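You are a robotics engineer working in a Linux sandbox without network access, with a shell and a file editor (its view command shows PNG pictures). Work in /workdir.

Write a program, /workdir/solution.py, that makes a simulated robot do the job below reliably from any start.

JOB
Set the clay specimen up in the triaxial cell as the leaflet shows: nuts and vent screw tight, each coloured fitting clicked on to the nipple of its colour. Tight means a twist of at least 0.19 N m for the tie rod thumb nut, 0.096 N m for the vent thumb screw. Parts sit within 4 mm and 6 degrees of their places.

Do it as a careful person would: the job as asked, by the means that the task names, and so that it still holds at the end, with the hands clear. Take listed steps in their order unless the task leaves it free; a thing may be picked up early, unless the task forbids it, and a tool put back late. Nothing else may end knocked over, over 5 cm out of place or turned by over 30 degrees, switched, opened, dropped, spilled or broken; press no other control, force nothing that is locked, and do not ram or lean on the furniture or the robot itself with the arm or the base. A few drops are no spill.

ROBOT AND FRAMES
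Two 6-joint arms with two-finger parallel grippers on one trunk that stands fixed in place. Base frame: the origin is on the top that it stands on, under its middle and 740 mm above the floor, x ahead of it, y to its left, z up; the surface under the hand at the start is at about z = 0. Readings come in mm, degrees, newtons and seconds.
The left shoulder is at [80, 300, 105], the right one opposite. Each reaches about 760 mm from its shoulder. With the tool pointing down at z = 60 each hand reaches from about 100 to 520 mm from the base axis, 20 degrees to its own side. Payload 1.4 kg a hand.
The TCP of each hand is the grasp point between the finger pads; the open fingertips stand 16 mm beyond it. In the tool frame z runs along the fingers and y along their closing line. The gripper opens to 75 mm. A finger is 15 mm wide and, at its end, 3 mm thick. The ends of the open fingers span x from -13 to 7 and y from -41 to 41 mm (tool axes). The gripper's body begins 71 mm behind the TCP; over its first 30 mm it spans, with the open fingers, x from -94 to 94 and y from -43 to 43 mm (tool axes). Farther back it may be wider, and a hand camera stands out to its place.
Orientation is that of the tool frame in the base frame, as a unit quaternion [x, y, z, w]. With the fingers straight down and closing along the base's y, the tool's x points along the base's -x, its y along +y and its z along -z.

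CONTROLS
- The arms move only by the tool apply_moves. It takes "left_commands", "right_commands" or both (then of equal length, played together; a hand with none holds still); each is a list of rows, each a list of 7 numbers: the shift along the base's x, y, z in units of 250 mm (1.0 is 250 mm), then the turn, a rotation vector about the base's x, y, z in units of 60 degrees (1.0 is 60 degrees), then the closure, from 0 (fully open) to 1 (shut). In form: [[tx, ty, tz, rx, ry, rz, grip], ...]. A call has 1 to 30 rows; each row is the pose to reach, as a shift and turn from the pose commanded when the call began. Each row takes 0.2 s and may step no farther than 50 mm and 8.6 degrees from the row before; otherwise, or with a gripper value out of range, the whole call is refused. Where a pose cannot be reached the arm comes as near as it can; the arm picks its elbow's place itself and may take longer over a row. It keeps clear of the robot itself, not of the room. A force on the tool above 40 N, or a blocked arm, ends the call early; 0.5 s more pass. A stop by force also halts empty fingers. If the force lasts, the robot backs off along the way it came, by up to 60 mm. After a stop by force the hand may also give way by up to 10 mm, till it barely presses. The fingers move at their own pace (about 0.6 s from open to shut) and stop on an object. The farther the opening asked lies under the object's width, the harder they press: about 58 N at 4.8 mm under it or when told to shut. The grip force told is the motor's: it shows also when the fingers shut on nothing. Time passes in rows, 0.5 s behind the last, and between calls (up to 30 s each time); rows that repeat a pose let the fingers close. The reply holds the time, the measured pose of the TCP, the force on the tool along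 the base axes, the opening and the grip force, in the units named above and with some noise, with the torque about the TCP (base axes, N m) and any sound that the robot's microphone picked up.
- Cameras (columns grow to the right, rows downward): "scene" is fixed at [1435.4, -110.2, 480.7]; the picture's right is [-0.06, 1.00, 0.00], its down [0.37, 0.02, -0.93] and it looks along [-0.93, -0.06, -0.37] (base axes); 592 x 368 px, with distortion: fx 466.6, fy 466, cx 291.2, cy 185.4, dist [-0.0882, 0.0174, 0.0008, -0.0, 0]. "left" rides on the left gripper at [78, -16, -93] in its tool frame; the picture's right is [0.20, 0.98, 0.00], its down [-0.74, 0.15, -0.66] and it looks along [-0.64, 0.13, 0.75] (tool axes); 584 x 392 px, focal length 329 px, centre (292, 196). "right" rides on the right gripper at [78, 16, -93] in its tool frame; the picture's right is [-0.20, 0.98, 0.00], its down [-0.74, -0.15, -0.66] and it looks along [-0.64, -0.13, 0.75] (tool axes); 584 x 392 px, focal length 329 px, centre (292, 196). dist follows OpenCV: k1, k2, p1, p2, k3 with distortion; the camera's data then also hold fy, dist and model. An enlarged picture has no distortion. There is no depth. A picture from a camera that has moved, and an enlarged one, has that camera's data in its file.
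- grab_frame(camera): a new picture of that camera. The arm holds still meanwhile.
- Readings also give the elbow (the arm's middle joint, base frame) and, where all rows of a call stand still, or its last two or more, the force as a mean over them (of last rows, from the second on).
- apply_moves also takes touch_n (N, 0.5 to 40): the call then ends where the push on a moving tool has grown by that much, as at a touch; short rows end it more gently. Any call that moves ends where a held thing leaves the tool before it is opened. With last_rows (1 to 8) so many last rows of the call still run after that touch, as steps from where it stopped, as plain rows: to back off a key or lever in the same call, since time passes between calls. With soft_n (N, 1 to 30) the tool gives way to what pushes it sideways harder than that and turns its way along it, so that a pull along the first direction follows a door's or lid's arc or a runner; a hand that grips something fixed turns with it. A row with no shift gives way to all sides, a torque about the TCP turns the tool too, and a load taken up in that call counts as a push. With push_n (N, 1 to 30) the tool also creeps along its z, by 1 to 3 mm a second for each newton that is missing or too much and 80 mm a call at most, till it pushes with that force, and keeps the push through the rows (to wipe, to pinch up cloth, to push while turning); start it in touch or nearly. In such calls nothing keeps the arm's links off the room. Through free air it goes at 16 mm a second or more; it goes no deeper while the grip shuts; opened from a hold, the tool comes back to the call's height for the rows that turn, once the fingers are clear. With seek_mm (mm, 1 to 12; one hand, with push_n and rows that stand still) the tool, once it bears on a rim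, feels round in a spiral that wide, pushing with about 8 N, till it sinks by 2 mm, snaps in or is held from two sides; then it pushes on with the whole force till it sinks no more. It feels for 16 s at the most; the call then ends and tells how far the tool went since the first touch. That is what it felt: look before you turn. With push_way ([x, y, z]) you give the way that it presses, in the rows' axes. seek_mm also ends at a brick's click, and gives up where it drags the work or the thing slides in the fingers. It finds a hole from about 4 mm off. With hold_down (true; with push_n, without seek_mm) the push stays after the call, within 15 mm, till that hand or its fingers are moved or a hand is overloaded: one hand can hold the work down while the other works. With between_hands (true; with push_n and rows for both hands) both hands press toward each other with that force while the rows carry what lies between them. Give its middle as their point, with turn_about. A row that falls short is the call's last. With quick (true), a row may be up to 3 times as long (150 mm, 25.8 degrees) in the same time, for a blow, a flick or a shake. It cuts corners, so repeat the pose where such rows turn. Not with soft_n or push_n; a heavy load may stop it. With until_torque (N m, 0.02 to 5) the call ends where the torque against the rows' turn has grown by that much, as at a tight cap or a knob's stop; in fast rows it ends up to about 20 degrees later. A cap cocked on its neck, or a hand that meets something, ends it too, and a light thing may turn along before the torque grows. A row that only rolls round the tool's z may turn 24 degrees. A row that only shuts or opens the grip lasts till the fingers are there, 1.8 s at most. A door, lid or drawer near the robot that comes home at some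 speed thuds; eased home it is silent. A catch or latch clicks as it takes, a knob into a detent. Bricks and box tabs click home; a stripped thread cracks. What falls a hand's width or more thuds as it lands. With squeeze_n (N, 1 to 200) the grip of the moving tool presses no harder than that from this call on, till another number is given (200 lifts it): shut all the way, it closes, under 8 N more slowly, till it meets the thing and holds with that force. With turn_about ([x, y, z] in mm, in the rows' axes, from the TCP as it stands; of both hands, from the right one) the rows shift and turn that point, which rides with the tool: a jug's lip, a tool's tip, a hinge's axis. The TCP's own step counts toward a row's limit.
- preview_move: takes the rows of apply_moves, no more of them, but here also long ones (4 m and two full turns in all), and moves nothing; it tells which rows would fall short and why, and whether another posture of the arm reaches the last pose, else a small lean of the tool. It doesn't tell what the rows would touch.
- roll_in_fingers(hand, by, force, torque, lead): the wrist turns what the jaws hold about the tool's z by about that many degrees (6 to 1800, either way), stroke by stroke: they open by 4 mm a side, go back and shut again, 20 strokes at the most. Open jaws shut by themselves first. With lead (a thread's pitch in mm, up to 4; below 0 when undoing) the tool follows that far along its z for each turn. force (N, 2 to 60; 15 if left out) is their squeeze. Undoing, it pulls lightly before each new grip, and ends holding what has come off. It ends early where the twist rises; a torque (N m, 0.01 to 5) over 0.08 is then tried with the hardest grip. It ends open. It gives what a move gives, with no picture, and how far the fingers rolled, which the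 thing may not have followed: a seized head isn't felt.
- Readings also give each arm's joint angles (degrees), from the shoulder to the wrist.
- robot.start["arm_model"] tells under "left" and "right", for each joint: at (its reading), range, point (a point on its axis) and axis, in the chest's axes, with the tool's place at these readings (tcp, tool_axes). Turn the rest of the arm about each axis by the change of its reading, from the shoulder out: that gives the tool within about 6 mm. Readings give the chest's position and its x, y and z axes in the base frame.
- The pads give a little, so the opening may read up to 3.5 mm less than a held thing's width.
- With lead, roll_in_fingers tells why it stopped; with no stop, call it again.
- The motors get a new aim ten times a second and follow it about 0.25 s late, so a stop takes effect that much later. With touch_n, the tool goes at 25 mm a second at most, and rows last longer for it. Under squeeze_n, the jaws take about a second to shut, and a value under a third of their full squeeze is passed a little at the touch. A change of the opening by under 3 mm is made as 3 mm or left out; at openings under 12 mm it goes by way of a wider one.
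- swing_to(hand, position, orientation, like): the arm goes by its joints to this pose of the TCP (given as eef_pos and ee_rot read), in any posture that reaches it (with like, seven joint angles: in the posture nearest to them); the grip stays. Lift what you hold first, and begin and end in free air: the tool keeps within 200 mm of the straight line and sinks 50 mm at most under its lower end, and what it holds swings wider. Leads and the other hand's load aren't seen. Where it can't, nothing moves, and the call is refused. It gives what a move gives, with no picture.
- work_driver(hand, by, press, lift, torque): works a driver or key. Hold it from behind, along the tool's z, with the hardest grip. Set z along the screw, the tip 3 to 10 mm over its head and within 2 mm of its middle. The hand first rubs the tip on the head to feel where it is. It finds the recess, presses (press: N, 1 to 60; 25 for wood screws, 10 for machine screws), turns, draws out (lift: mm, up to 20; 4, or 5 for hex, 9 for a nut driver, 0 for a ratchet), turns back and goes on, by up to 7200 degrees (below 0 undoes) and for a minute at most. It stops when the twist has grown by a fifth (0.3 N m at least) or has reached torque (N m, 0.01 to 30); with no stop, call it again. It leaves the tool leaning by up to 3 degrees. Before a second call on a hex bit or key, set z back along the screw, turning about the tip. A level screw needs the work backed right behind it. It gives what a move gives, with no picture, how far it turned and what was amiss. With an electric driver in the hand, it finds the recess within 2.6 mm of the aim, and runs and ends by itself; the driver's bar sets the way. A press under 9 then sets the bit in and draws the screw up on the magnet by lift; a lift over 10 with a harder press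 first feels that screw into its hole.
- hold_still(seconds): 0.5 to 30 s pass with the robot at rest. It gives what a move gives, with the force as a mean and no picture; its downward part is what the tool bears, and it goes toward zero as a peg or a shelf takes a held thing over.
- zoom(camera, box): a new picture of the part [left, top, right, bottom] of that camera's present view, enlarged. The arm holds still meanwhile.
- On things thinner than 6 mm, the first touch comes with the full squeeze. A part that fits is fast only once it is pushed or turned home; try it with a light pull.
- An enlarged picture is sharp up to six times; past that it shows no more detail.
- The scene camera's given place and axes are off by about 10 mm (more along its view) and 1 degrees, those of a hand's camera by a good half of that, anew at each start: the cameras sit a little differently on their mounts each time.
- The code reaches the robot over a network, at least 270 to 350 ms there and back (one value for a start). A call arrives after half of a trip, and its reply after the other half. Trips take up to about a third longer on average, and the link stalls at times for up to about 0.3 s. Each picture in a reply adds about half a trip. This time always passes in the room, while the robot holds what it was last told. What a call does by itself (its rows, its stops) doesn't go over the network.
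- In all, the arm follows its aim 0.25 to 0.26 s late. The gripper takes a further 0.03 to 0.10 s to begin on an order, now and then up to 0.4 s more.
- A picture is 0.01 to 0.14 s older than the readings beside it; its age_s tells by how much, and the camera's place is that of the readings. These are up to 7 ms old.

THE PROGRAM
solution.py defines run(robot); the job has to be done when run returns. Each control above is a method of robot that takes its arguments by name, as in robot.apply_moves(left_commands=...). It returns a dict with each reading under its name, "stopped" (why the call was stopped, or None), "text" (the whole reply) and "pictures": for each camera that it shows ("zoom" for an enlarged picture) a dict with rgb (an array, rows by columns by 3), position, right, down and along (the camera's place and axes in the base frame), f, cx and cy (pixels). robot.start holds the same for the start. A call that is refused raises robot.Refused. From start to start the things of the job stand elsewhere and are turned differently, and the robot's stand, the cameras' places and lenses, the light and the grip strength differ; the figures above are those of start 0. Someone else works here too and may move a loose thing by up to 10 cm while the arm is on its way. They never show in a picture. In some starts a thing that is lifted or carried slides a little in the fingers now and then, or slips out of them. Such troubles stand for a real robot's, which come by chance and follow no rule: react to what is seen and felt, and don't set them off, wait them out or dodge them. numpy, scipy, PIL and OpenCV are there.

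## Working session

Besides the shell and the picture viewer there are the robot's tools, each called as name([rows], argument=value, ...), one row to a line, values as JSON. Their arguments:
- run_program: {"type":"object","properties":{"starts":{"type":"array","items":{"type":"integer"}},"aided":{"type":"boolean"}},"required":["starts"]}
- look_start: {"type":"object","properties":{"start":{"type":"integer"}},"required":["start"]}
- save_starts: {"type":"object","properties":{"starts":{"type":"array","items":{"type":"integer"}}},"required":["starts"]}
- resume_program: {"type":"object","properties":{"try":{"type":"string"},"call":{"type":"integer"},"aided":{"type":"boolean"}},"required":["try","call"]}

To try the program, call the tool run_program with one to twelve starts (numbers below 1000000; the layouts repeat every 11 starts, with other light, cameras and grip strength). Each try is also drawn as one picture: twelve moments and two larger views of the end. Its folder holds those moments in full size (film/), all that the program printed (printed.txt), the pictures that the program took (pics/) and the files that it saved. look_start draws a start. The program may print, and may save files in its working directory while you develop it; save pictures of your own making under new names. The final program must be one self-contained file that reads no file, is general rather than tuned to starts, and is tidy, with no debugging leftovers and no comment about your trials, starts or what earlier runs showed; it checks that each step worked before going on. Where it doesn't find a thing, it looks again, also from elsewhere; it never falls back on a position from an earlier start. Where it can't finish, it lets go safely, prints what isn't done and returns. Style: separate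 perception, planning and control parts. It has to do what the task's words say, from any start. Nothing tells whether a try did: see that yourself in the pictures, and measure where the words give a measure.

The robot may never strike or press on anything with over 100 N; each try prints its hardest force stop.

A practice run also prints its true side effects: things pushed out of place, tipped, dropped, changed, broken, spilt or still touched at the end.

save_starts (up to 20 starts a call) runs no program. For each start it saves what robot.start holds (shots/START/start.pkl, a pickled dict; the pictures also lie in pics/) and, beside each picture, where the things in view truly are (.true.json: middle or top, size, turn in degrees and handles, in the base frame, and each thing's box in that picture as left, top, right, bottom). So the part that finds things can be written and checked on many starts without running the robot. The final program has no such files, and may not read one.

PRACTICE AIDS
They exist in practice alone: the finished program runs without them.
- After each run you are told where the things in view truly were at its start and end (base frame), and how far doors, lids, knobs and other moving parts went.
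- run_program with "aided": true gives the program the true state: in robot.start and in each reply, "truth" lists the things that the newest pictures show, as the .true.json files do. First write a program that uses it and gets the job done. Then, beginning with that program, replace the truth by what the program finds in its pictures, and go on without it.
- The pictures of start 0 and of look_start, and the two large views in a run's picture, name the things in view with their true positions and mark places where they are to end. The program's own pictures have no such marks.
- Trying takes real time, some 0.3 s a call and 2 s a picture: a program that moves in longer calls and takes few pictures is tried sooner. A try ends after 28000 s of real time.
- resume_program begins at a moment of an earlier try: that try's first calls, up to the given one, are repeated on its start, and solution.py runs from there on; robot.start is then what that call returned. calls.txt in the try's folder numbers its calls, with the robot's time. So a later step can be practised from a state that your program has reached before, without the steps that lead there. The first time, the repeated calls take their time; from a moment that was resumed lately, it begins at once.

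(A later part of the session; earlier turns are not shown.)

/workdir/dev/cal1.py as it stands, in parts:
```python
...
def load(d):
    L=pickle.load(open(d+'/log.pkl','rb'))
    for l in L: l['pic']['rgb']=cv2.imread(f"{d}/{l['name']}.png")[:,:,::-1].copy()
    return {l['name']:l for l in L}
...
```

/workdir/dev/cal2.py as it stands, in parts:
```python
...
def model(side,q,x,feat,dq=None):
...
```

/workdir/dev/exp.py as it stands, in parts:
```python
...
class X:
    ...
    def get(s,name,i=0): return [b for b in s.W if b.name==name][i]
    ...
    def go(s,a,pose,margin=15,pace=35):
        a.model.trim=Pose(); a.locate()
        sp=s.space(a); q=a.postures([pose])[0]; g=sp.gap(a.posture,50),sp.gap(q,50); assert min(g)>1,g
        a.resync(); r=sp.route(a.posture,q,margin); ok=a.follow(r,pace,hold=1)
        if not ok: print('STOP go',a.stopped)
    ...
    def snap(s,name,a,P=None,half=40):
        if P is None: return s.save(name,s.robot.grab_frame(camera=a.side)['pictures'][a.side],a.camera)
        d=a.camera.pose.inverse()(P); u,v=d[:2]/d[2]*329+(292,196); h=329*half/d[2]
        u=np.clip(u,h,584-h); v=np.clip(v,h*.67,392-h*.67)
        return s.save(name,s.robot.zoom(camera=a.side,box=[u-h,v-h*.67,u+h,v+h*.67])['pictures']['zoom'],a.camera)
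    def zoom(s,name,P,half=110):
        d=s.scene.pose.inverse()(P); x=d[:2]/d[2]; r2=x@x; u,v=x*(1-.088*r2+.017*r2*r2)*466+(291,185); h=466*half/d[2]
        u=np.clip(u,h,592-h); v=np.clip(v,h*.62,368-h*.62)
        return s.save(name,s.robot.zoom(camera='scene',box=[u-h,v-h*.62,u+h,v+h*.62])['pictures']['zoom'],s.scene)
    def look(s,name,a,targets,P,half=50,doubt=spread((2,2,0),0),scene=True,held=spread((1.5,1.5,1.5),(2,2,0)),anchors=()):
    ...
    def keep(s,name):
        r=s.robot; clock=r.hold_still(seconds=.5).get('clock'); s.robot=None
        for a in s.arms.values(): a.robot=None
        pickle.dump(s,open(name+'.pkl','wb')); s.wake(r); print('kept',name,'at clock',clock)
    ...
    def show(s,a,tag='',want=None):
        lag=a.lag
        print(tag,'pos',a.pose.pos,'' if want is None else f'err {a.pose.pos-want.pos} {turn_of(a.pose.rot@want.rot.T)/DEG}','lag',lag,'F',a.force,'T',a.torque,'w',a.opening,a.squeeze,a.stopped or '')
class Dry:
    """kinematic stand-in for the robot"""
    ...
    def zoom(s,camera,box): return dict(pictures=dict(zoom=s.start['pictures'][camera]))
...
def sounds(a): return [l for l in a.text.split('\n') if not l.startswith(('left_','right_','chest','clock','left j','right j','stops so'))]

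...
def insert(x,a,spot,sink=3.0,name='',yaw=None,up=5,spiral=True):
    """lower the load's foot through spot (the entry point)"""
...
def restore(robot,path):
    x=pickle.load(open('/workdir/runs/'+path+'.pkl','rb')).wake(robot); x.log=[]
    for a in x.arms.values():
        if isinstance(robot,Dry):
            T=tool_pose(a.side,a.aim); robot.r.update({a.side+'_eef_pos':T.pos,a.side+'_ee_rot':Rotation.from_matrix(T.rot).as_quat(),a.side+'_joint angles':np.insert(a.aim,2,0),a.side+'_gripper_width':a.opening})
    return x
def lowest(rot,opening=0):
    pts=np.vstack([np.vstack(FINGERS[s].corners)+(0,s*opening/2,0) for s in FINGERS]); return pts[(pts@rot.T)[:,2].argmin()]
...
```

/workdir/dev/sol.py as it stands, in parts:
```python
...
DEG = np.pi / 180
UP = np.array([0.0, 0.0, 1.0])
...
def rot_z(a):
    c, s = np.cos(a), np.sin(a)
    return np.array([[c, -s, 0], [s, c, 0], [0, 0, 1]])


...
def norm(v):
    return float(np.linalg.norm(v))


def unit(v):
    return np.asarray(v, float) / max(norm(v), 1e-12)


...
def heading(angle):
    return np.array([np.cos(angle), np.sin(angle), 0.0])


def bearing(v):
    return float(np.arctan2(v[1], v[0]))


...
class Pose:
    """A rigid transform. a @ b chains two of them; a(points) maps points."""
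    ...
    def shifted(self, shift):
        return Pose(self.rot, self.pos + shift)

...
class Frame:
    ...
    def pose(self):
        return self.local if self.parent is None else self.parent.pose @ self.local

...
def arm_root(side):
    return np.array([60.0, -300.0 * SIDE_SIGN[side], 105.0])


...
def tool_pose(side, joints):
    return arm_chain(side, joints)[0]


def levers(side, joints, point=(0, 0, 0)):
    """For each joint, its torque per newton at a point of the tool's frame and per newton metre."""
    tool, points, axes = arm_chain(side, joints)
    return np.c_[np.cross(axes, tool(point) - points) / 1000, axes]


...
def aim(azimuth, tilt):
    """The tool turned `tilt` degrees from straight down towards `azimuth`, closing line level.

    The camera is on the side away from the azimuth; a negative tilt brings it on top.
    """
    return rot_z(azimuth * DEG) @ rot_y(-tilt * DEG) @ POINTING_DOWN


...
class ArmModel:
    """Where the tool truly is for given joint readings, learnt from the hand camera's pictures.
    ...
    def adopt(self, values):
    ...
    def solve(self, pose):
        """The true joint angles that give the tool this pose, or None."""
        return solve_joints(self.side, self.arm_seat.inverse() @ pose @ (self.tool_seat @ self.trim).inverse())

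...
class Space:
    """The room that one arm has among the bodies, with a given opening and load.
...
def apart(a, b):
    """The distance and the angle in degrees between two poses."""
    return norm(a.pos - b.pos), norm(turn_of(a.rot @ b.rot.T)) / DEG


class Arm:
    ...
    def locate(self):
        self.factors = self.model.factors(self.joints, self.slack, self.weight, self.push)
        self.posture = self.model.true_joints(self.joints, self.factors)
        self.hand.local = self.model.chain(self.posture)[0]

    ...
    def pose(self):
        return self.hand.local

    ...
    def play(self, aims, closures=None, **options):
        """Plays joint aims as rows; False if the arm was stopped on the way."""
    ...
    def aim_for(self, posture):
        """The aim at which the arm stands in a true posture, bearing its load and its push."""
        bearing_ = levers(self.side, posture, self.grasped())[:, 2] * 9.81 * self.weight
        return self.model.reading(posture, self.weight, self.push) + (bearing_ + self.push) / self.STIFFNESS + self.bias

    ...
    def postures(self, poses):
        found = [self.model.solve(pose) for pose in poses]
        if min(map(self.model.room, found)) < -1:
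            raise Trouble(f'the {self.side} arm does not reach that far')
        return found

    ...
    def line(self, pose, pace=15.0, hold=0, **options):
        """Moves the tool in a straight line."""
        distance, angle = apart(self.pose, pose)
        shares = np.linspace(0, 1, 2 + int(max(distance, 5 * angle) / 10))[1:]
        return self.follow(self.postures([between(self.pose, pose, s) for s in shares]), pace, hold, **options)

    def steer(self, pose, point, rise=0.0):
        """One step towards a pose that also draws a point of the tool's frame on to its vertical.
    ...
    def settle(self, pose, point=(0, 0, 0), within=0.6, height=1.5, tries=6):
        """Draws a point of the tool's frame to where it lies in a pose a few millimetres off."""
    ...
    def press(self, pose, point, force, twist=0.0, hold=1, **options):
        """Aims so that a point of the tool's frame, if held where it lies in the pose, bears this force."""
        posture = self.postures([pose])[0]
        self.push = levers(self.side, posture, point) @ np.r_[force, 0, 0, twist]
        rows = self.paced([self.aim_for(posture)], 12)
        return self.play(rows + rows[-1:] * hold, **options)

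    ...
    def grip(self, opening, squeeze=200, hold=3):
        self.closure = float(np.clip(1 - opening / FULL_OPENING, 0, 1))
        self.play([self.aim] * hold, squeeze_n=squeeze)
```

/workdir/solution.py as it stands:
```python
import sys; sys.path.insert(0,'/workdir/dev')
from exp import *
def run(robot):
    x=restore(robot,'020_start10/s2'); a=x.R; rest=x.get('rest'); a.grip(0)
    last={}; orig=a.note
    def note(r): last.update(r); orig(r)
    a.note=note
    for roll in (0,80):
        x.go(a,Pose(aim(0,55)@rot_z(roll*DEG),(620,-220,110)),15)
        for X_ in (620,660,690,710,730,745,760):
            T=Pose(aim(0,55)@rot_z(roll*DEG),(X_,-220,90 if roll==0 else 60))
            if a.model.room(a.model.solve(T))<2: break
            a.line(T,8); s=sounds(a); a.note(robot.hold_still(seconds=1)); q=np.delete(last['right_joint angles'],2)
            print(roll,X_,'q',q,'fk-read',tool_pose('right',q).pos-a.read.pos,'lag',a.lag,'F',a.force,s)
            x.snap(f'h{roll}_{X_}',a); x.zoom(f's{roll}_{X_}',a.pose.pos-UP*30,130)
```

```bash
cd /workdir; ls shots/10 shots/10/pics; cat dev/world10.py dev/tools.py dev/feas.py dev/dry.py dev/mont.py dev/build.py; ls runs/020_start10 runs/020_start10/film; tail -5 runs/020_start10/calls.txt | cut -c1-200
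```

```text
shots/10:
pics
start.pkl

shots/10/pics:
000_left.json
000_left.png
000_left.true.json
000_right.json
000_right.png
000_right.true.json
000_scene.json
000_scene.png
000_scene.true.json
from tools import *
NAMES={'triaxial cell base':'base','cell head':'head','porous disc':'disc','loading pad':'pad','triaxial specimen':'specimen','cell chamber':'chamber','cell line coupler':'red','back line coupler':'blue','pore pressure sensor':'yellow','tie rod thumb nut':'nut','tie rod washer':'washer','loading ram':'ram','vent thumb screw':'vent screw','disc rest':'rest'}
def world_from_truth(T):
    B=[]
    for t in T:
        if t['name'] not in NAMES: continue
        n=NAMES[t['name']]; p=upright([*t['centre'][:2],t['foot_top_z'][0]],t['yaw']*DEG)
        if n=='base': p=p@Pose(None,(0,27.5,0))
        if n=='washer': p.pos[2]=17.3
        B.append(Body(n,SHAPES[n],p))
    nuts=[b for b in B if b.name=='nut']
    if len(nuts)==3: B.append(Body('tray',SHAPES['tray'],upright([*np.mean([b.local.pos[:2] for b in nuts],0),0],nuts[0].local.yaw)))
    ds=[b for b in B if b.name in('disc','pad')]
    if len(ds)==3 and not any(b.name=='rest' for b in B): B.append(Body('rest',SHAPES['rest'],upright([*np.mean([b.local.pos[:2] for b in ds],0),0],ds[0].local.yaw)))
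    return B
def world10(): return world_from_truth(pickle.load(open('/workdir/runs/007_start10/truth.pkl','rb')))
import sys; sys.path.insert(0,'/workdir/dev')
from sol import *
import pickle, json
np.set_printoptions(precision=2,suppress=True,linewidth=170)
def draw(view,bodies,screens=(),sc=1,color=None):
    im=cv2.resize(view.rgb[:,:,::-1].copy(),None,fx=sc,fy=sc,interpolation=cv2.INTER_CUBIC)
    for b in bodies:
        e=Edges(view,b,[*bodies,*screens],4)
        if not len(e): continue
        e.search(2); g,t=e.misfit(1.5)
        for p,k in zip(e.pixels,t):
            p=((p+.5)*sc-.5).round().astype(int)
            cv2.circle(im,tuple(p.tolist()),1 if sc>1 else 0,color or ((255,0,255) if k>.25 else (0,0,255)),-1)
    return im
def sheet(name,ims,cols=3):
    h=max(i.shape[0] for i in ims); w=max(i.shape[1] for i in ims)
    M=np.zeros((h*((len(ims)+cols-1)//cols),w*cols,3),np.uint8)
    for k,i in enumerate(ims): M[k//cols*h:k//cols*h+i.shape[0],k%cols*w:k%cols*w+i.shape[1]]=i
    cv2.imwrite(f'/workdir/v/{name}.png',M)
def loadlog(run):
    import glob
    d=glob.glob(f'/workdir/runs/{run:03d}_*')[0]
    L=pickle.load(open(d+'/log.pkl','rb'))
    for l in L: l['pic']['rgb']=cv2.imread(f"{d}/{l['name']}.png")[:,:,::-1].copy()
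    return {l['name']:l for l in L},d
def shift_search(view,bodies,reach,screens=(),blur=2.0):
    g=cv2.GaussianBlur(view.rgb.astype(np.float32),(0,0),1.0)
    gx,gy=cv2.Sobel(g,cv2.CV_32F,1,0)/8,cv2.Sobel(g,cv2.CV_32F,0,1)/8
    mag=np.sqrt((gx**2+gy**2).sum(2))
    maps=[]
    for k in range(8):
        a=k*np.pi/8; d=np.linalg.norm(gx*np.cos(a)+gy*np.sin(a),axis=2)
        m=(d/(mag+1e-3))**8*np.clip((mag-2)/10,0,1)
        m=cv2.GaussianBlur(m,(0,0),blur); m-=cv2.GaussianBlur(m,(0,0),4*blur)
        maps.append(np.pad(m,reach))
    S=np.zeros((2*reach+1,)*2,np.float32)
    for b in bodies:
        e=Edges(view,b,[*bodies,*screens],5)
        for p,n in zip(e.pixels.round().astype(int),e.normals):
            S+=maps[int(round(np.arctan2(n[1],n[0])/np.pi*8))%8][p[1]:p[1]+2*reach+1,p[0]:p[0]+2*reach+1]
    i=np.unravel_index(S.argmax(),S.shape)
    return np.array([i[1]-reach,i[0]-reach]),S.max()
from exp import *
def layout(s):
    T=json.load(open(f'/workdir/shots/{s}/pics/000_scene.true.json'))['things']
    for side in('left','right'):
        for t in json.load(open(f'/workdir/shots/{s}/pics/000_{side}.true.json'))['things']:
            if not any(u['name']==t['name'] and u['centre']==t['centre'] for u in T): T.append(t)
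    return known_world(T)
def tool_at(p,az,tilt,g=(0,0,0)): return Pose(aim(az,tilt),p)@Pose(None,-np.array(g,float))
def table(model,W,p,opening,tilts,g=(0,0,0),lift=0,by_hand=(),azs=range(-180,180,10),minroom=4):
    sp=Space(model,W,opening,by_hand=by_hand)
    for tilt in tilts:
        row=[]
        for az in azs:
            qs=[model.solve(tool_at(p+UP*h,az,tilt,g)) for h in {0,lift}]
            if min(map(model.room,qs))<minroom: continue
            gap=min(sp.gap(q,30) for q in qs)
            if gap>0: row.append(f'{az}:{gap:.0f}')
        if row: print('   tilt',tilt,' '.join(row))
if __name__=='__main__':
  for s in map(int,sys.argv[1:]):
    W=layout(s); base=[b for b in W if b.name=='base'][0]; C=base.pose.pos
    W=[b for b in W if b.name not in('chamber','specimen','disc','pad')]
    print('layout',s,'C',C,'n',base.pose.yaw/DEG-90)
    for side in('right','left'):
        M=ArmModel(side)
        for name,z,g in(('disc1',42,(0,0,9)),('spec',100,(0,0,0)),('disc2',126,(0,0,9))):
            print(' ',side,name)
            table(M,W,C+UP*z,44,range(-60,76,5),g,lift=15,azs=range(-180,180,5))
import os,runpy,sys; os.makedirs('/tmp/dry',exist_ok=True); os.chdir('/tmp/dry'); sys.path.insert(0,'/workdir/dev')
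from exp import Dry,Arm
Arm.STIFFNESS=Arm.STIFFNESS*1e4
r=Dry(); runpy.run_path('/workdir/solution.py')['run'](r); print('calls',r.calls,'rows',r.rows)
import sys, cv2, numpy as np
# mont.py out cols file...
out, cols, fs = sys.argv[1], int(sys.argv[2]), sys.argv[3:]
import os
sc=float(os.environ.get('SC',1))
ims=[cv2.imread(f) for f in fs]
if sc!=1: ims=[cv2.resize(i,None,fx=sc,fy=sc,interpolation=cv2.INTER_AREA) for i in ims]
h=max(i.shape[0] for i in ims); w=max(i.shape[1] for i in ims)
rows=(len(ims)+cols-1)//cols
M=np.zeros((h*rows,w*cols,3),np.uint8)
for k,(i,f) in enumerate(zip(ims,fs)):
    i=i.copy(); cv2.putText(i,f.split('/')[-1][:-4],(3,14),0,0.45,(255,0,255),1)
    M[k//cols*h:k//cols*h+i.shape[0],k%cols*w:k%cols*w+i.shape[1]]=i
cv2.imwrite('/workdir/v/'+out+'.png',M)
import glob,sys
parts=sorted(glob.glob('/workdir/src/[a-z]_*.py'))
txt=''.join(open(p).read() for p in parts)
open('/workdir/dev/sol.py','w').write(txt)
if len(sys.argv)>1: open('/workdir/solution.py','w').write(txt)
runs/020_start10:
calls.txt
ch_h.png
ch_held.png
ch_ho.png
ch_s.png
ch_so.png
film
film.png
log.pkl
pickcham3_h.png
pickcham3_ho.png
pickcham3_s.png
pickcham3_so.png
pics
printed.txt
red_free.png
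red_h.png
red_ho.png
red_s.png
red_so.png
rest0.png
rest1_0.png
rest1_10.png
rest1_25.png
rest1_40.png
rest2.png
rest_h.png
rest_ho.png
rest_s.png
rest_so.png
s2.pkl
solution.py

runs/020_start10/film:
00_0s.png
01_17s.png
02_40s.png
03_57s.png
04_75s.png
05_99s.png
06_119s.png
07_149s.png
08_176s.png
09_210s.png
10_263s.png
11_307s.png
200 302.8 s apply_moves
201 303.2 s zoom
202 304.7 s apply_moves
203 306.3 s apply_moves
204 306.7 s zoom
```

View /workdir/start0/pics/000_scene.png

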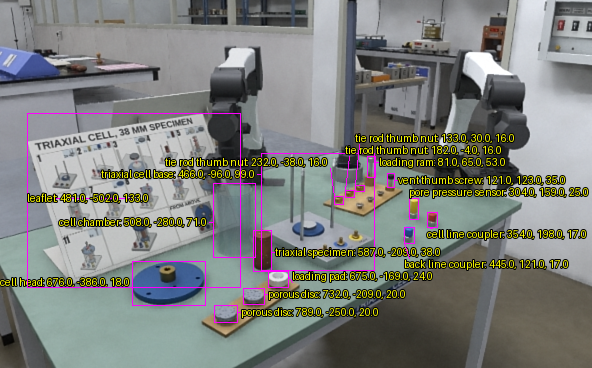

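```bash
cd /workdir; python3 - <<'E'
import re
p='dev/exp.py'; s=open(p).read()
s=s.replace("""    for a in x.arms.values():
        if isinstance(robot,Dry):""","""    K=pickle.load(open('/workdir/dev/known10.pkl','rb'))
    for a in x.arms.values():
        if len(a.model.values)!=33 or not hasattr(a.model,'elbow_limit'):
            a.model=ArmModel(a.side); a.model.adopt(K[a.side]['values']); a.model.covariance=K[a.side]['cov']; a.camera.local=Pose(*K[a.side]['mount']); a.locate()
        if isinstance(robot,Dry):""")
s+='''
def tip_pose(rot,p): return Pose(rot,p-rot@lowest(rot))
def best_tip(x,a,pts,skip=(),verbose=True):
    sp=Space(a.model,x.W,0,by_hand=skip); res=[]
    az0=bearing(pts[0]-arm_root(a.side))/DEG
    for az in az0+np.arange(-20,21,10):
        for tilt in range(35,71,4):
            for roll in (-100,-85,-70,-55,-40,0,40,55,70,85,100):
                R=aim(az,tilt)@rot_z(roll*DEG); qs=[a.model.solve(tip_pose(R,p)) for p in pts]; room=min(map(a.model.room,qs))
                if room>0:
                    gap=min(sp.gap(q,8) for q in qs)
                    if gap>2: res.append((min(room,25)+gap,az,tilt,roll,room,gap))
    res.sort(reverse=True)
    if verbose: print(np.round(res[:3],1))
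    return res and aim(res[0][1],res[0][2])@rot_z(res[0][3]*DEG)
'''
open(p,'w').write(s)
E
python3 dev/build.py
cat > /tmp/t1.py <<'E'
import sys; sys.path.insert(0,'/workdir/dev')
from exp import *
x=restore(Dry(),'020_start10/s2'); a=x.R; rest=x.get('rest')
for b in x.W: print(b.name,b.pose.pos,b.pose.yaw/DEG)
for loc in ((92,22),(92,0),(35,20),(35,0)):
    p=rest.pose((*loc,8)); print(loc,p,norm((p-arm_root('right'))[:2]))
    t=time.time(); best_tip(x,a,[p,p+UP*25],skip=[rest]); print(time.time()-t)
E
OMP_NUM_THREADS=1 timeout 300 python3 /tmp/t1.py
```

```text
base [ 393.08 -116.62    0.  ] 144.62
disc [ 815. -264.   16.] 128.0
disc [ 772. -209.   16.] 128.0
specimen [648. -73.   0.] 166.0
pad [ 729. -154.   16.] 128.0
chamber [380. 120.   0.] 163.1721972021491
head [ 668. -375.    0.] 141.0
ram [123. 129.   8.] 121.0
nut [217. -26.   8.] 121.0
nut [186.  25.   8.] 121.0
nut [155.  76.   8.] 121.0
vent screw [183. 166.  12.] 121.0
red [493.38 -61.89  22.3 ] 0.07587824248125825
blue [452.14 -33.46  26.5 ] 0.0
yellow [409.74  -3.35  26.5 ] 0.0
washer [277.   10.   17.3] 121.0
washer [246.   61.   17.3] 121.0
washer [215.  112.   17.3] 121.0
tray [186.  25.   0.] 121.0
rest [ 772. -209.    0.] 128.0
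leaflet [ 466. -519.    0.] 124.0
trunk [0. 0. 0.] 0.0
(92, 22) [ 698.02 -150.05    8.  ] 655.4074794070722
[[33.  -6.8 67.  55.  26.6  8. ]
 [32.9  3.2 67.  55.  27.2  7.9]
 [32.6 -6.8 63.  70.  25.6  7.6]]
0.4381215572357178
(92, 0) [ 715.36 -136.5     8.  ] 675.4456850842465
[]
0.2781505584716797
(35, 20) [ 734.69 -193.73    8.  ] 683.0091555296599
[[ 24.3  -1.   67.   55.   16.3   8. ]
 [ 23.5  29.   63.  -85.   18.2   5.3]
 [ 22.5  -1.   63.   85.   17.6   4.9]]
0.2549314498901367
(35, 0) [ 750.45 -181.42    8.  ] 700.5605331234724
[[11.2  9.7 67.  55.   5.8  5.4]
 [11.1  9.7 67.  70.   8.1  3. ]
 [10.5  9.7 63.  85.   6.1  4.3]]
0.1546177864074707
```

```bash
cd /workdir; cat > solution.py <<'E'
import sys; sys.path.insert(0,'/workdir/dev')
from exp import *
def run(robot):
    x=restore(robot,'020_start10/s2'); a=x.R; rest=x.get('rest'); a.grip(0)
    loc=(91,21,8); p=rest.pose(loc); goal=np.array([560,-240,8.])
    R=aim(3,63)@rot_z(62*DEG); P=lowest(R)
    x.go(a,tip_pose(R,p+UP*35-25*heading(0)),15)
    x.look('rest',a,[],rest.pose((50,0,15)),70,anchors=[rest,x.get('pad'),x.get('disc',1)])
    T=tip_pose(R,p)
    a.line(T.shifted(UP*12),8); a.settle(T.shifted(UP*12),P); x.show(a,'over',T.shifted(UP*12))
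    x.zoom('z0',p,105)
    for h in range(10,-4,-2): a.steer(T.shifted(UP*h),P); print(h,a.pose(P)-p)
    a.bias[:]=0; a.press(T,P,(0,0,-6)); print('pressed',a.pose(P)-p,a.force); x.zoom('z1',p,105)
    d=unit(goal-p)
    for k,s in enumerate((10,25,45,70,100,140)):
        a.press(T.shifted(d*s),P,np.array([0,0,-6])+3*d,hold=2); print(s,a.pose(P)-p-d*s,a.force,a.stopped)
        if k%2: x.zoom(f'z{2+k//2}',a.pose(P)+(40,-40,0),150)
    a.line(a.pose.shifted(UP*40),10); x.zoom('z5',a.pose(P)+(40,-40,-40),150)
E
OMP_NUM_THREADS=1 timeout 300 python3 dev/dry.py | tail -8
```

```text
pressed [-0.06  0.81  0.2 ] [ 1.5 -0.1  0.6]
10 [-0.19  1.01  0.07] [ 1.5 -0.1  0.6] None
25 [-0.17  0.99  0.06] [ 1.5 -0.1  0.6] None
45 [-0.15  0.96  0.06] [ 1.5 -0.1  0.6] None
70 [-0.12  0.92  0.06] [ 1.5 -0.1  0.6] None
100 [-0.09  0.88  0.05] [ 1.5 -0.1  0.6] None
140 [-0.05  0.81  0.05] [ 1.5 -0.1  0.6] None
calls 19 rows 69
```

resume_program(try="020_start10", call=179)

```text
start 10: the program ran to its end; ended at 321 s after 33 calls; force stops 0; side effects: none; picture: runs/023_start10/film.png
truly, at the start (base frame, mm): triaxial cell base middle [409.0, -94.0, 99.0], turned 145.0 degrees; porous disc middle [815.0, -264.0, 20.0], turned 128.0 degrees; porous disc middle [772.0, -209.0, 20.0], turned 128.0 degrees; triaxial specimen middle [648.0, -73.0, 38.0], turned 166.0 degrees; loading pad middle [729.0, -154.0, 24.0], turned 128.0 degrees; cell chamber middle [545.0, -268.0, 71.0], turned 119.0 degrees; cell head middle [668.0, -375.0, 18.0], turned 141.0 degrees; loading ram middle [123.0, 129.0, 53.0], turned 121.0 degrees; tie rod thumb nut middle [217.0, -26.0, 16.0], turned 121.0 degrees; tie rod thumb nut middle [186.0, 25.0, 16.0], turned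 121.0 degrees; tie rod thumb nut middle [155.0, 76.0, 16.0], turned 121.0 degrees; vent thumb screw middle [183.0, 166.0, 35.0], turned 121.0 degrees; cell line coupler middle [400.0, 222.0, 17.0], turned 120.0 degrees; back line coupler middle [493.0, 89.0, 17.0], turned 119.0 degrees; pore pressure sensor middle [453.0, 174.0, 25.0], turned 161.0 degrees; leaflet middle [466.0, -519.0, 133.0], turned 124.0 degrees
truly, at the end (base frame, mm): triaxial cell base middle [409.0, -94.0, 99.0], turned 145.0 degrees; porous disc middle [815.0, -264.0, 20.0], turned 128.0 degrees; porous disc middle [772.0, -209.0, 20.0], turned 128.0 degrees; triaxial specimen middle [648.0, -73.0, 38.0], turned 166.0 degrees; loading pad middle [729.0, -154.0, 24.0], turned 128.0 degrees; cell chamber middle [384.0, 118.0, 71.0], turned 166.0 degrees; cell head middle [668.0, -375.0, 18.0], turned 141.0 degrees; loading ram middle [123.0, 129.0, 53.0], turned 121.0 degrees; tie rod thumb nut middle [217.0, -26.0, 16.0], turned 121.0 degrees; tie rod thumb nut middle [186.0, 25.0, 16.0], turned 121.0 degrees; tie rod thumb nut middle [155.0, 76.0, 16.0], turned 121.0 degrees; vent thumb screw middle [183.0, 166.0, 35.0], turned 121.0 degrees; cell line coupler middle [494.0, -64.0, 44.0], turned 86.0 degrees; back line coupler middle [452.0, -34.0, 44.0], turned 110.0 degrees; pore pressure sensor middle [410.0, -4.0, 52.0], turned 141.0 degrees; disc rest middle [772.0, -209.0, 8.0], turned 128.0 degrees
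  look rest hand [-2.51 -1.42  3.52 -0.43 -0.03  0.5 ] sd [0.07 0.08 0.1 ] [[0.71, 142.0], [0.69, 150.0]]
over pos [ 688.   -154.98   30.07] err [-0.39 -0.03 -1.73] [-0.23  0.3  -0.13] lag [-0.03  0.01 -0.01 -0.15 -0.15  0.05] F [-0.4  0.4 -1.1] T [ 0.    0.02 -0.03] w 0.0 38.9 
10 [-0.36 -0.12  9.99]
8 [-0.17  0.02  9.8 ]
6 [0.59 0.15 9.57]
4 [1.08 0.59 7.86]
2 [0.57 0.06 4.57]
0 [ 0.14 -0.06  1.68]
-2 [0.33 0.04 0.86]
pressed [3.87 1.38 7.48] [ 0.9  0.2 -0.2]
10 [8.43 4.1  8.49] [2.77 1.62 6.97] stopped in row 11 (right hand): the arm was blocked (hand on something outside); the commanded pose is now the measured one
25 [4.67 4.29 0.62] [6.76 2.46 4.5 ] stopped in row 12 (right hand): the arm was blocked (hand on something outside); the commanded pose is now the measured one
45 [3.88 5.07 1.49] [6.76 3.17 4.2 ] stopped in row 11 (right hand): the arm was blocked (hand on something outside); the commanded pose is now the measured one
70 [4.84 6.2  1.43] [5.63 3.47 4.84] stopped in row 11 (right hand): the arm was blocked (hand on something outside); the commanded pose is now the measured one
100 [4.39 5.52 1.44] [6.51 3.4  4.46] stopped in row 12 (right hand): the arm was blocked (hand on something outside); the commanded pose is now the measured one
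140 [4.82 5.1  0.24] [5.74 2.73 4.07] stopped in row 12 (right hand): the arm was blocked (hand on something outside); the commanded pose is now the measured one
```

```bash
cd /workdir; d=runs/023_start10; python3 dev/mont.py a 3 $d/rest_ho.png $d/rest_so.png $d/z0.png $d/z1.png $d/z2.png $d/z4.png
```

```text
(no output)
```

View /workdir/v/a.png

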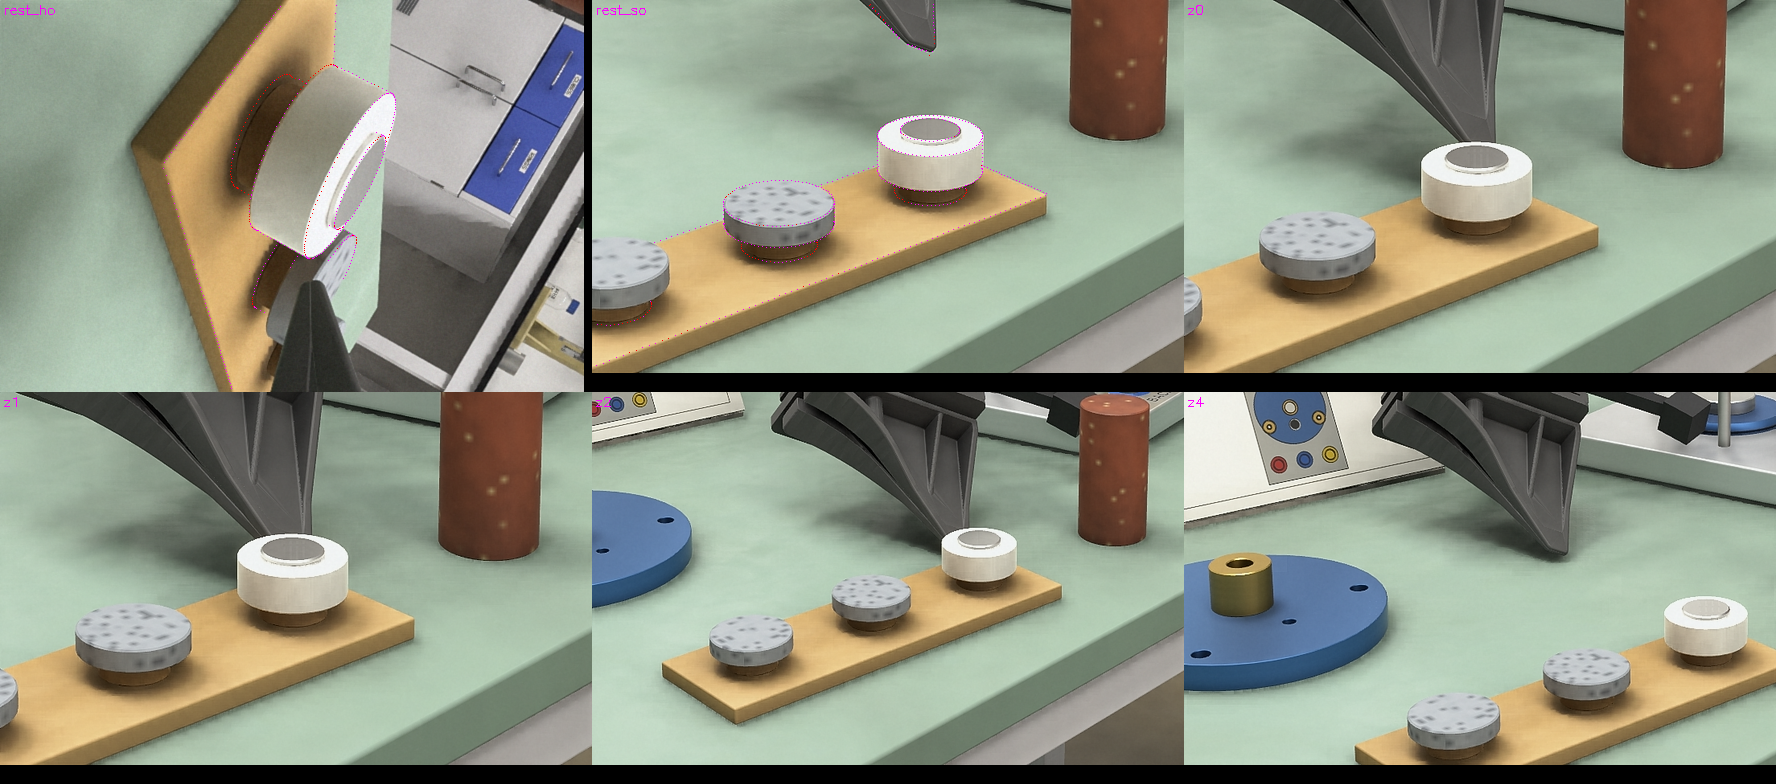

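```bash
cd /workdir; cat > /tmp/t1.py <<'E'
import sys; sys.path.insert(0,'/workdir/dev')
from exp import *
x=restore(Dry(),'020_start10/s2'); a=x.R; rest=x.get('rest')
p=rest.pose((91,21,8)); R=aim(3,63)@rot_z(62*DEG); P=lowest(R); T=tip_pose(R,p); q=a.model.solve(T); print(q)
d=unit(np.array([560,-240,8.])-p)
a0=a.aim_for(q); print(a0)
for F in ((0,0,-6),np.array([0,0,-6])+3*d):
    a.push=levers('right',q,P)@np.r_[F,0,0,0]; a1=a.aim_for(q); print(a1-a0,apart(tool_pose('right',a0),tool_pose('right',a1)),tool_pose('right',a1).pos)
E
OMP_NUM_THREADS=1 timeout 300 python3 /tmp/t1.py; tail -22 runs/023_start10/calls.txt; grep -h "blocked" runs/0*/printed.txt | cut -c1-260 | head -40
```

```text
[ 11.28  50.94  85.1  -17.85  97.51  65.92]
[10.13 55.26 74.87 -7.1  94.46 65.15]
[-0.    2.84  1.97  8.04  0.42 -1.38] (81.00039284315035, 13.047665527201444) [ 661.12 -167.06  -74.13]
[-0.48  3.07  2.56 10.49  1.52 -1.94] (99.052138578689, 16.48968121314359) [ 650.64 -177.52  -87.23]
191 282.5 s apply_moves
192 282.9 s zoom
193 284.2 s apply_moves
194 285.3 s apply_moves
195 286.4 s apply_moves
196 287.5 s apply_moves
197 288.6 s apply_moves
198 289.7 s apply_moves
199 290.9 s apply_moves
200 293.9 s apply_moves
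201 294.4 s zoom
202 298.2 s apply_moves
203 302.0 s apply_moves
204 302.4 s zoom
205 306.1 s apply_moves
206 309.7 s apply_moves
207 310.1 s zoom
208 314.1 s apply_moves
209 317.9 s apply_moves
210 318.2 s zoom
211 320.3 s apply_moves
212 320.7 s zoom
STOP go stopped in row 15 (right hand): the arm was blocked (hand on something outside); the commanded pose is now the measured one
rest hover pos [ 680.27 -157.14  188.61] err [ 22.86  21.76 143.57] [  9.15 -16.39   0.02] lag [0. 0. 0. 0. 0. 0.] F [ 0.7 -0.6  1.7] T [0.03 0.16 0.03] w 0.0 39.4 stopped in row 15 (right hand): the arm was blocked (hand on something outside); the commanded p
rest down pos [ 714.1  -158.15  207.62] err [ 41.69  20.76 192.58] [  9.78 -25.7   -0.35] lag [0. 0. 0. 0. 0. 0.] F [-1.26  0.22 25.38] T [-0.05 -0.05  0.02] w 0.0 39.3 stopped in row 24 (right hand): the arm was blocked (hand on something outside); the comman
rest push pos [ 720.66 -157.4   207.57] err [ 24.61   3.03 192.53] [  8.39 -23.94  -0.4 ] lag [0. 0. 0. 0. 0. 0.] F [9.3 1.7 4.2] T [ 0.    0.24 -0.11] w 0.0 38.9 stopped in row 30 (right hand): the arm was blocked (hand on something outside); the commanded po
stopped in row 30 (right hand): the arm was blocked (hand on something outside); the commanded pose is now the measured one
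push36 pos [406.41  -1.02  79.37]  lag [0. 0. 0. 0. 0. 0.] F [ 0.1  -0.17 37.45] T [0.04 0.   0.05] w 20.1 52.7 stopped in row 7 (left hand): the arm was blocked; the commanded pose is now the measured one
   foot [-1.52  1.06 -2.17] 0.23 tau [ 0.02 16.49 12.11  2.7   0.05 -0.09] ['stopped in row 7 (left hand): the arm was blocked; the commanded pose is now the measured one']
push28 pos [440.67 -24.82  51.07]  lag [0. 0. 0. 0. 0. 0.] F [ 0.5 -0.6  3.3] T [0.05 0.   0.01] w 19.8 52.4 stopped in row 6 (left hand): the arm was blocked; the commanded pose is now the measured one
   foot [-10.69   8.41 -13.64] 2.77 tau [-0.05  1.6   1.28  0.43 -0.02 -0.  ] ['stopped in row 6 (left hand): the arm was blocked; the commanded pose is now the measured one']
push28 pos [480.67 -57.31  51.65]  lag [0. 0. 0. 0. 0. 0.] F [ 0.7 -1.   3.3] T [0.1  0.04 0.05] w 20.1 53.3 stopped in row 6 (left hand): the arm was blocked; the commanded pose is now the measured one
   foot [-13.81   6.68 -12.95] 2.99 tau [-0.12  1.72  1.29  0.46 -0.05 -0.04] ['stopped in row 6 (left hand): the arm was blocked; the commanded pose is now the measured one']
   push 20 foot [ 3.9  -4.73 -2.06] 1.88 [-0.3  0.   3.7] ['stopped in row 4 (left hand): the arm was blocked; the commanded pose is now the measured one']
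   push 36 foot [ 4.9  -7.05 -0.13] 2.58 [ 1.1 -0.5  3.6] ['stopped in row 1 (left hand): the arm was blocked; the commanded pose is now the measured one']
   push 36 foot [ 3.99 -6.53 -2.43] 2.21 [ 0.5 -0.1  4.1] ['stopped in row 4 (left hand): the arm was blocked; the commanded pose is now the measured one']
pulse 28 4 [-0.2  1.2  2.7] ['stopped in row 7 (left hand): the arm was blocked; the commanded pose is now the measured one']
pulse 36 5 [-1.2  1.7  1.4] ['stopped in row 5 (left hand): the arm was blocked; the commanded pose is now the measured one']
pulse 46 3 [-3.8  1.7  3. ] ['stopped in row 4 (left hand): the arm was blocked; the commanded pose is now the measured one']
STOP go stopped in row 21 (right hand): the arm was blocked; the commanded pose is now the measured one
STOP go stopped in row 14 (right hand): the arm was blocked; the commanded pose is now the measured one
10 [8.43 4.1  8.49] [2.77 1.62 6.97] stopped in row 11 (right hand): the arm was blocked (hand on something outside); the commanded pose is now the measured one
25 [4.67 4.29 0.62] [6.76 2.46 4.5 ] stopped in row 12 (right hand): the arm was blocked (hand on something outside); the commanded pose is now the measured one
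45 [3.88 5.07 1.49] [6.76 3.17 4.2 ] stopped in row 11 (right hand): the arm was blocked (hand on something outside); the commanded pose is now the measured one
70 [4.84 6.2  1.43] [5.63 3.47 4.84] stopped in row 11 (right hand): the arm was blocked (hand on something outside); the commanded pose is now the measured one
100 [4.39 5.52 1.44] [6.51 3.4  4.46] stopped in row 12 (right hand): the arm was blocked (hand on something outside); the commanded pose is now the measured one
140 [4.82 5.1  0.24] [5.74 2.73 4.07] stopped in row 12 (right hand): the arm was blocked (hand on something outside); the commanded pose is now the measured one
```

```bash
cd /workdir; cat > solution.py <<'E'
import sys; sys.path.insert(0,'/workdir/dev')
from exp import *
def run(robot):
    x=restore(robot,'020_start10/s2'); a=x.R; rest=x.get('rest'); a.grip(0)
    loc=(35,13,8); p=rest.pose(loc); goal=np.array([560,-260,8.])
    R=best_tip(x,a,[p,p+UP*25],skip=[rest]); P=lowest(R)
    x.go(a,tip_pose(R,p+UP*35-25*heading(0)),15)
    x.look('rest',a,[],rest.pose((35,0,15)),70,anchors=[rest,x.get('pad'),x.get('disc',1)])
    T=tip_pose(R,p)
    a.line(T.shifted(UP*12),8); a.settle(T.shifted(UP*12),P); x.show(a,'over',T.shifted(UP*12))
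    for h in range(10,-4,-2): a.steer(T.shifted(UP*h),P)
    print('down',a.pose(P)-p); x.zoom('z0',p,105); x.snap('h0',a)
    x.keep('s3')
    a.bias[:]=0
    for F in (1.5,3,4):
        a.press(T,P,(0,0,-F),hold=3); print('pressed',F,a.pose(P)-p,a.force,a.lag,a.stopped)
    d=unit(goal-p); x.zoom('z1',p,105)
    for k,f in enumerate((1,2,3,4,5,6)):
        a.press(T,P,np.array([0,0,-4])+f*d,hold=3); print(f,a.pose(P)-p,a.force,a.lag,a.stopped)
        if k%2: x.zoom(f'z{2+k//2}',p,105)
    a.line(a.pose.shifted(UP*40),10); x.zoom('z5',p,105)
E
OMP_NUM_THREADS=1 timeout 300 python3 dev/dry.py | tail -3
```

```text
5 [-0.09  1.14  0.18] [ 1.5 -0.1  0.6] [-0.  0. -0.  0. -0.  0.] None
6 [-0.09  1.14  0.17] [ 1.5 -0.1  0.6] [ 0. -0.  0.  0. -0. -0.] None
calls 22 rows 79
```

resume_program(try="020_start10", call=179)

```text
start 10: the program ran to its end; ended at 322 s after 35 calls; force stops 0; side effects: none; picture: runs/024_start10/film.png
truly, at the start (base frame, mm): triaxial cell base middle [409.0, -94.0, 99.0], turned 145.0 degrees; porous disc middle [815.0, -264.0, 20.0], turned 128.0 degrees; porous disc middle [772.0, -209.0, 20.0], turned 128.0 degrees; triaxial specimen middle [648.0, -73.0, 38.0], turned 166.0 degrees; loading pad middle [729.0, -154.0, 24.0], turned 128.0 degrees; cell chamber middle [545.0, -268.0, 71.0], turned 119.0 degrees; cell head middle [668.0, -375.0, 18.0], turned 141.0 degrees; loading ram middle [123.0, 129.0, 53.0], turned 121.0 degrees; tie rod thumb nut middle [217.0, -26.0, 16.0], turned 121.0 degrees; tie rod thumb nut middle [186.0, 25.0, 16.0], turned 121.0 degrees; tie rod thumb nut middle [155.0, 76.0, 16.0], turned 121.0 degrees; vent thumb screw middle [183.0, 166.0, 35.0], turned 121.0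 degrees; cell line coupler middle [400.0, 222.0, 17.0], turned 120.0 degrees; back line coupler middle [493.0, 89.0, 17.0], turned 119.0 degrees; pore pressure sensor middle [453.0, 174.0, 25.0], turned 161.0 degrees; leaflet middle [466.0, -519.0, 133.0], turned 124.0 degrees
truly, at the end (base frame, mm): triaxial cell base middle [409.0, -94.0, 99.0], turned 145.0 degrees; porous disc middle [815.0, -264.0, 20.0], turned 128.0 degrees; porous disc middle [772.0, -209.0, 20.0], turned 128.0 degrees; triaxial specimen middle [648.0, -73.0, 38.0], turned 166.0 degrees; loading pad middle [728.0, -154.0, 24.0], turned 128.0 degrees; cell chamber middle [384.0, 118.0, 71.0], turned 166.0 degrees; cell head middle [668.0, -375.0, 18.0], turned 141.0 degrees; loading ram middle [123.0, 129.0, 53.0], turned 121.0 degrees; tie rod thumb nut middle [217.0, -26.0, 16.0], turned 121.0 degrees; tie rod thumb nut middle [186.0, 25.0, 16.0], turned 121.0 degrees; tie rod thumb nut middle [155.0, 76.0, 16.0], turned 121.0 degrees; vent thumb screw middle [183.0, 166.0, 35.0], turned 121.0 degrees; cell line coupler middle [494.0, -64.0, 44.0], turned 86.0 degrees; back line coupler middle [452.0, -34.0, 44.0], turned 110.0 degrees; pore pressure sensor middle [410.0, -4.0, 52.0], turned 141.0 degrees; disc rest middle [772.0, -209.0, 8.0], turned 128.0 degrees
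[[21.7 -0.8 67.  55.  13.7  8. ]
 [19.2  9.2 67.  55.  11.2  8. ]
 [19.  -0.8 67.  70.  16.4  2.6]]
  look rest hand [-0.7   0.02  1.7   0.53  0.32 -0.25] sd [0.03 0.05 0.08] [[0.65, 138.0], [0.65, 159.0]]
over pos [ 728.77 -192.5    31.02] err [ 0.5   0.22 -0.39] [-0.2 -0.  -0.4] lag [-0.08  0.09  0.1   0.    0.21 -0.03] F [-8.  -0.6 -0.2] T [-0.01 -0.05  0.04] w 0.0 38.7 
down [ 0.16 -0.76 -0.14]
kept s3 at clock 291.3
pressed 1.5 [0.21 0.09 0.91] [1.09 0.32 1.4 ] [ 0.    0.77  0.59  1.79 -0.2  -0.25] None
pressed 3 [0.11 0.14 1.42] [-0.63 -0.1   2.85] [ 0.    1.56  1.05  3.66 -0.12 -0.49] None
pressed 4 [0.02 0.33 1.42] [-1.78 -0.29  3.81] [ 0.02  2.03  1.51  4.76  0.   -0.63] None
1 [3.02 0.53 6.71] [0.98 0.59 4.2 ] [0. 0. 0. 0. 0. 0.] stopped in row 4 (right hand): the arm was blocked (hand on something outside); the commanded pose is now the measured one
2 [3.79 0.41 7.91] [-1.16  0.15  5.26] [0. 0. 0. 0. 0. 0.] stopped in row 10 (right hand): the arm was blocked (hand on something outside); the commanded pose is now the measured one
3 [4.22 0.23 8.95] [2.02 0.76 5.54] [0. 0. 0. 0. 0. 0.] stopped in row 10 (right hand): the arm was blocked (hand on something outside); the commanded pose is now the measured one
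4 [3.96 0.31 8.51] [0.05 0.57 5.66] [0. 0. 0. 0. 0. 0.] stopped in row 11 (right hand): the arm was blocked (hand on something outside); the commanded pose is now the measured one
5 [ 4.42  0.19 10.42] [2.16 0.88 5.77] [0. 0. 0. 0. 0. 0.] stopped in row 11 (right hand): the arm was blocked (hand on something outside); the commanded pose is now the measured one
6 [ 4.87  0.1  11.12] [-0.39  0.73  6.81] [0. 0. 0. 0. 0. 0.] stopped in row 12 (right hand): the arm was blocked (hand on something outside); the commanded pose is now the measured one
```

```bash
cd /workdir; grep -n "291\.[0-9] s" runs/024_start10/calls.txt; cat > solution.py <<'E'
import sys; sys.path.insert(0,'/workdir/dev')
from exp import *
def run(robot):
    x=restore(robot,'024_start10/s3'); a=x.R; rest=x.get('rest')
    loc=(35,13,8); p=rest.pose(loc); goal=np.array([560,-260,8.]); R=aim(-0.8,67)@rot_z(55*DEG); P=lowest(R); T=tip_pose(R,p)
    a.bias[:]=0; d=unit(goal-p)
    a.press(T,P,(0,0,-3.5),hold=1); print('pressed',a.pose(P)-p,a.force,a.lag,a.stopped)
    def aim_(s,Fz,f):
        q=a.postures([T.shifted(d*s)])[0]; a.push=levers(a.side,q,P)@np.r_[np.array([0,0,-Fz])+f*d,0,0,0]; return a.aim_for(q)
    rows=[aim_(0,5,1),aim_(0,6,2.5),aim_(0,6,4),aim_(1,6,5.5)]+[aim_(s,6,6.5) for s in np.arange(3,45,3)]
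    a.play(rows,push_n=6,push_way=[0,0,-1]); print(a.pose(P)-p,a.force,a.stopped,sounds(a))
    x.zoom('z1',p,105); x.snap('h1',a)
E
OMP_NUM_THREADS=1 timeout 300 python3 dev/dry.py | tail -3
```

```text
199:199 291.3 s hold_still
pressed [-0.1   0.81  0.01] [ 1.5 -0.1  0.6] [ 0. -0.  0. -0.  0.  0.] None
[-39.22 -14.29   0.07] [ 1.5 -0.1  0.6] None ['']
calls 2 rows 20
```

resume_program(try="024_start10", call=199)

```text
start 10: the program ran to its end; ended at 300 s after 4 calls; force stops 0; side effects: none; picture: runs/025_start10/film.png
truly, at the start (base frame, mm): triaxial cell base middle [409.0, -94.0, 99.0], turned 145.0 degrees; porous disc middle [815.0, -264.0, 20.0], turned 128.0 degrees; porous disc middle [772.0, -209.0, 20.0], turned 128.0 degrees; triaxial specimen middle [648.0, -73.0, 38.0], turned 166.0 degrees; loading pad middle [729.0, -154.0, 24.0], turned 128.0 degrees; cell chamber middle [545.0, -268.0, 71.0], turned 119.0 degrees; cell head middle [668.0, -375.0, 18.0], turned 141.0 degrees; loading ram middle [123.0, 129.0, 53.0], turned 121.0 degrees; tie rod thumb nut middle [217.0, -26.0, 16.0], turned 121.0 degrees; tie rod thumb nut middle [186.0, 25.0, 16.0], turned 121.0 degrees; tie rod thumb nut middle [155.0, 76.0, 16.0], turned 121.0 degrees; vent thumb screw middle [183.0, 166.0, 35.0], turned 121.0 degrees; cell line coupler middle [400.0, 222.0, 17.0], turned 120.0 degrees; back line coupler middle [493.0, 89.0, 17.0], turned 119.0 degrees; pore pressure sensor middle [453.0, 174.0, 25.0], turned 161.0 degrees; leaflet middle [466.0, -519.0, 133.0], turned 124.0 degrees
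truly, at the end (base frame, mm): triaxial cell base middle [409.0, -94.0, 99.0], turned 145.0 degrees; porous disc middle [815.0, -264.0, 20.0], turned 128.0 degrees; porous disc middle [772.0, -209.0, 20.0], turned 128.0 degrees; triaxial specimen middle [648.0, -73.0, 38.0], turned 166.0 degrees; loading pad middle [729.0, -154.0, 24.0], turned 128.0 degrees; cell chamber middle [384.0, 118.0, 71.0], turned 166.0 degrees; cell head middle [668.0, -375.0, 18.0], turned 141.0 degrees; loading ram middle [123.0, 129.0, 53.0], turned 121.0 degrees; tie rod thumb nut middle [217.0, -26.0, 16.0], turned 121.0 degrees; tie rod thumb nut middle [186.0, 25.0, 16.0], turned 121.0 degrees; tie rod thumb nut middle [155.0, 76.0, 16.0], turned 121.0 degrees; vent thumb screw middle [183.0, 166.0, 35.0], turned 121.0 degrees; cell line coupler middle [494.0, -64.0, 44.0], turned 86.0 degrees; back line coupler middle [452.0, -34.0, 44.0], turned 110.0 degrees; pore pressure sensor middle [410.0, -4.0, 52.0], turned 141.0 degrees; disc rest middle [772.0, -209.0, 8.0], turned 128.0 degrees
pressed [ 0.39 -0.15  1.24] [-7.5 -0.5  3.7] [-0.02  1.74  1.26  4.39 -0.18 -0.5 ] None
[-26.76 -14.26   5.13] [ 2.3  0.4 -0.6] stopped in row 18 (right hand): the arm was blocked (hand on something outside); the commanded pose is now the measured one ['stopped in row 18 (right hand): the arm was blocked (hand on something outside); the commanded pose is now the measured one']
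```

```bash
cd /workdir; d=runs/024_start10; python3 dev/mont.py a 3 $d/z0.png $d/h0.png $d/z1.png $d/z4.png runs/025_start10/z1.png runs/025_start10/h1.png; grep -h "disc rest" shots/*/pics/*.true.json | head -3; python3 - <<'E'
import json,glob
for f in sorted(glob.glob('/workdir/shots/*/pics/*.true.json')):
    for t in json.load(open(f))['things']:
        if t['name'] in('disc rest','fittings rack'): print(f[15:],t)
E
```

```text
(no output)
```

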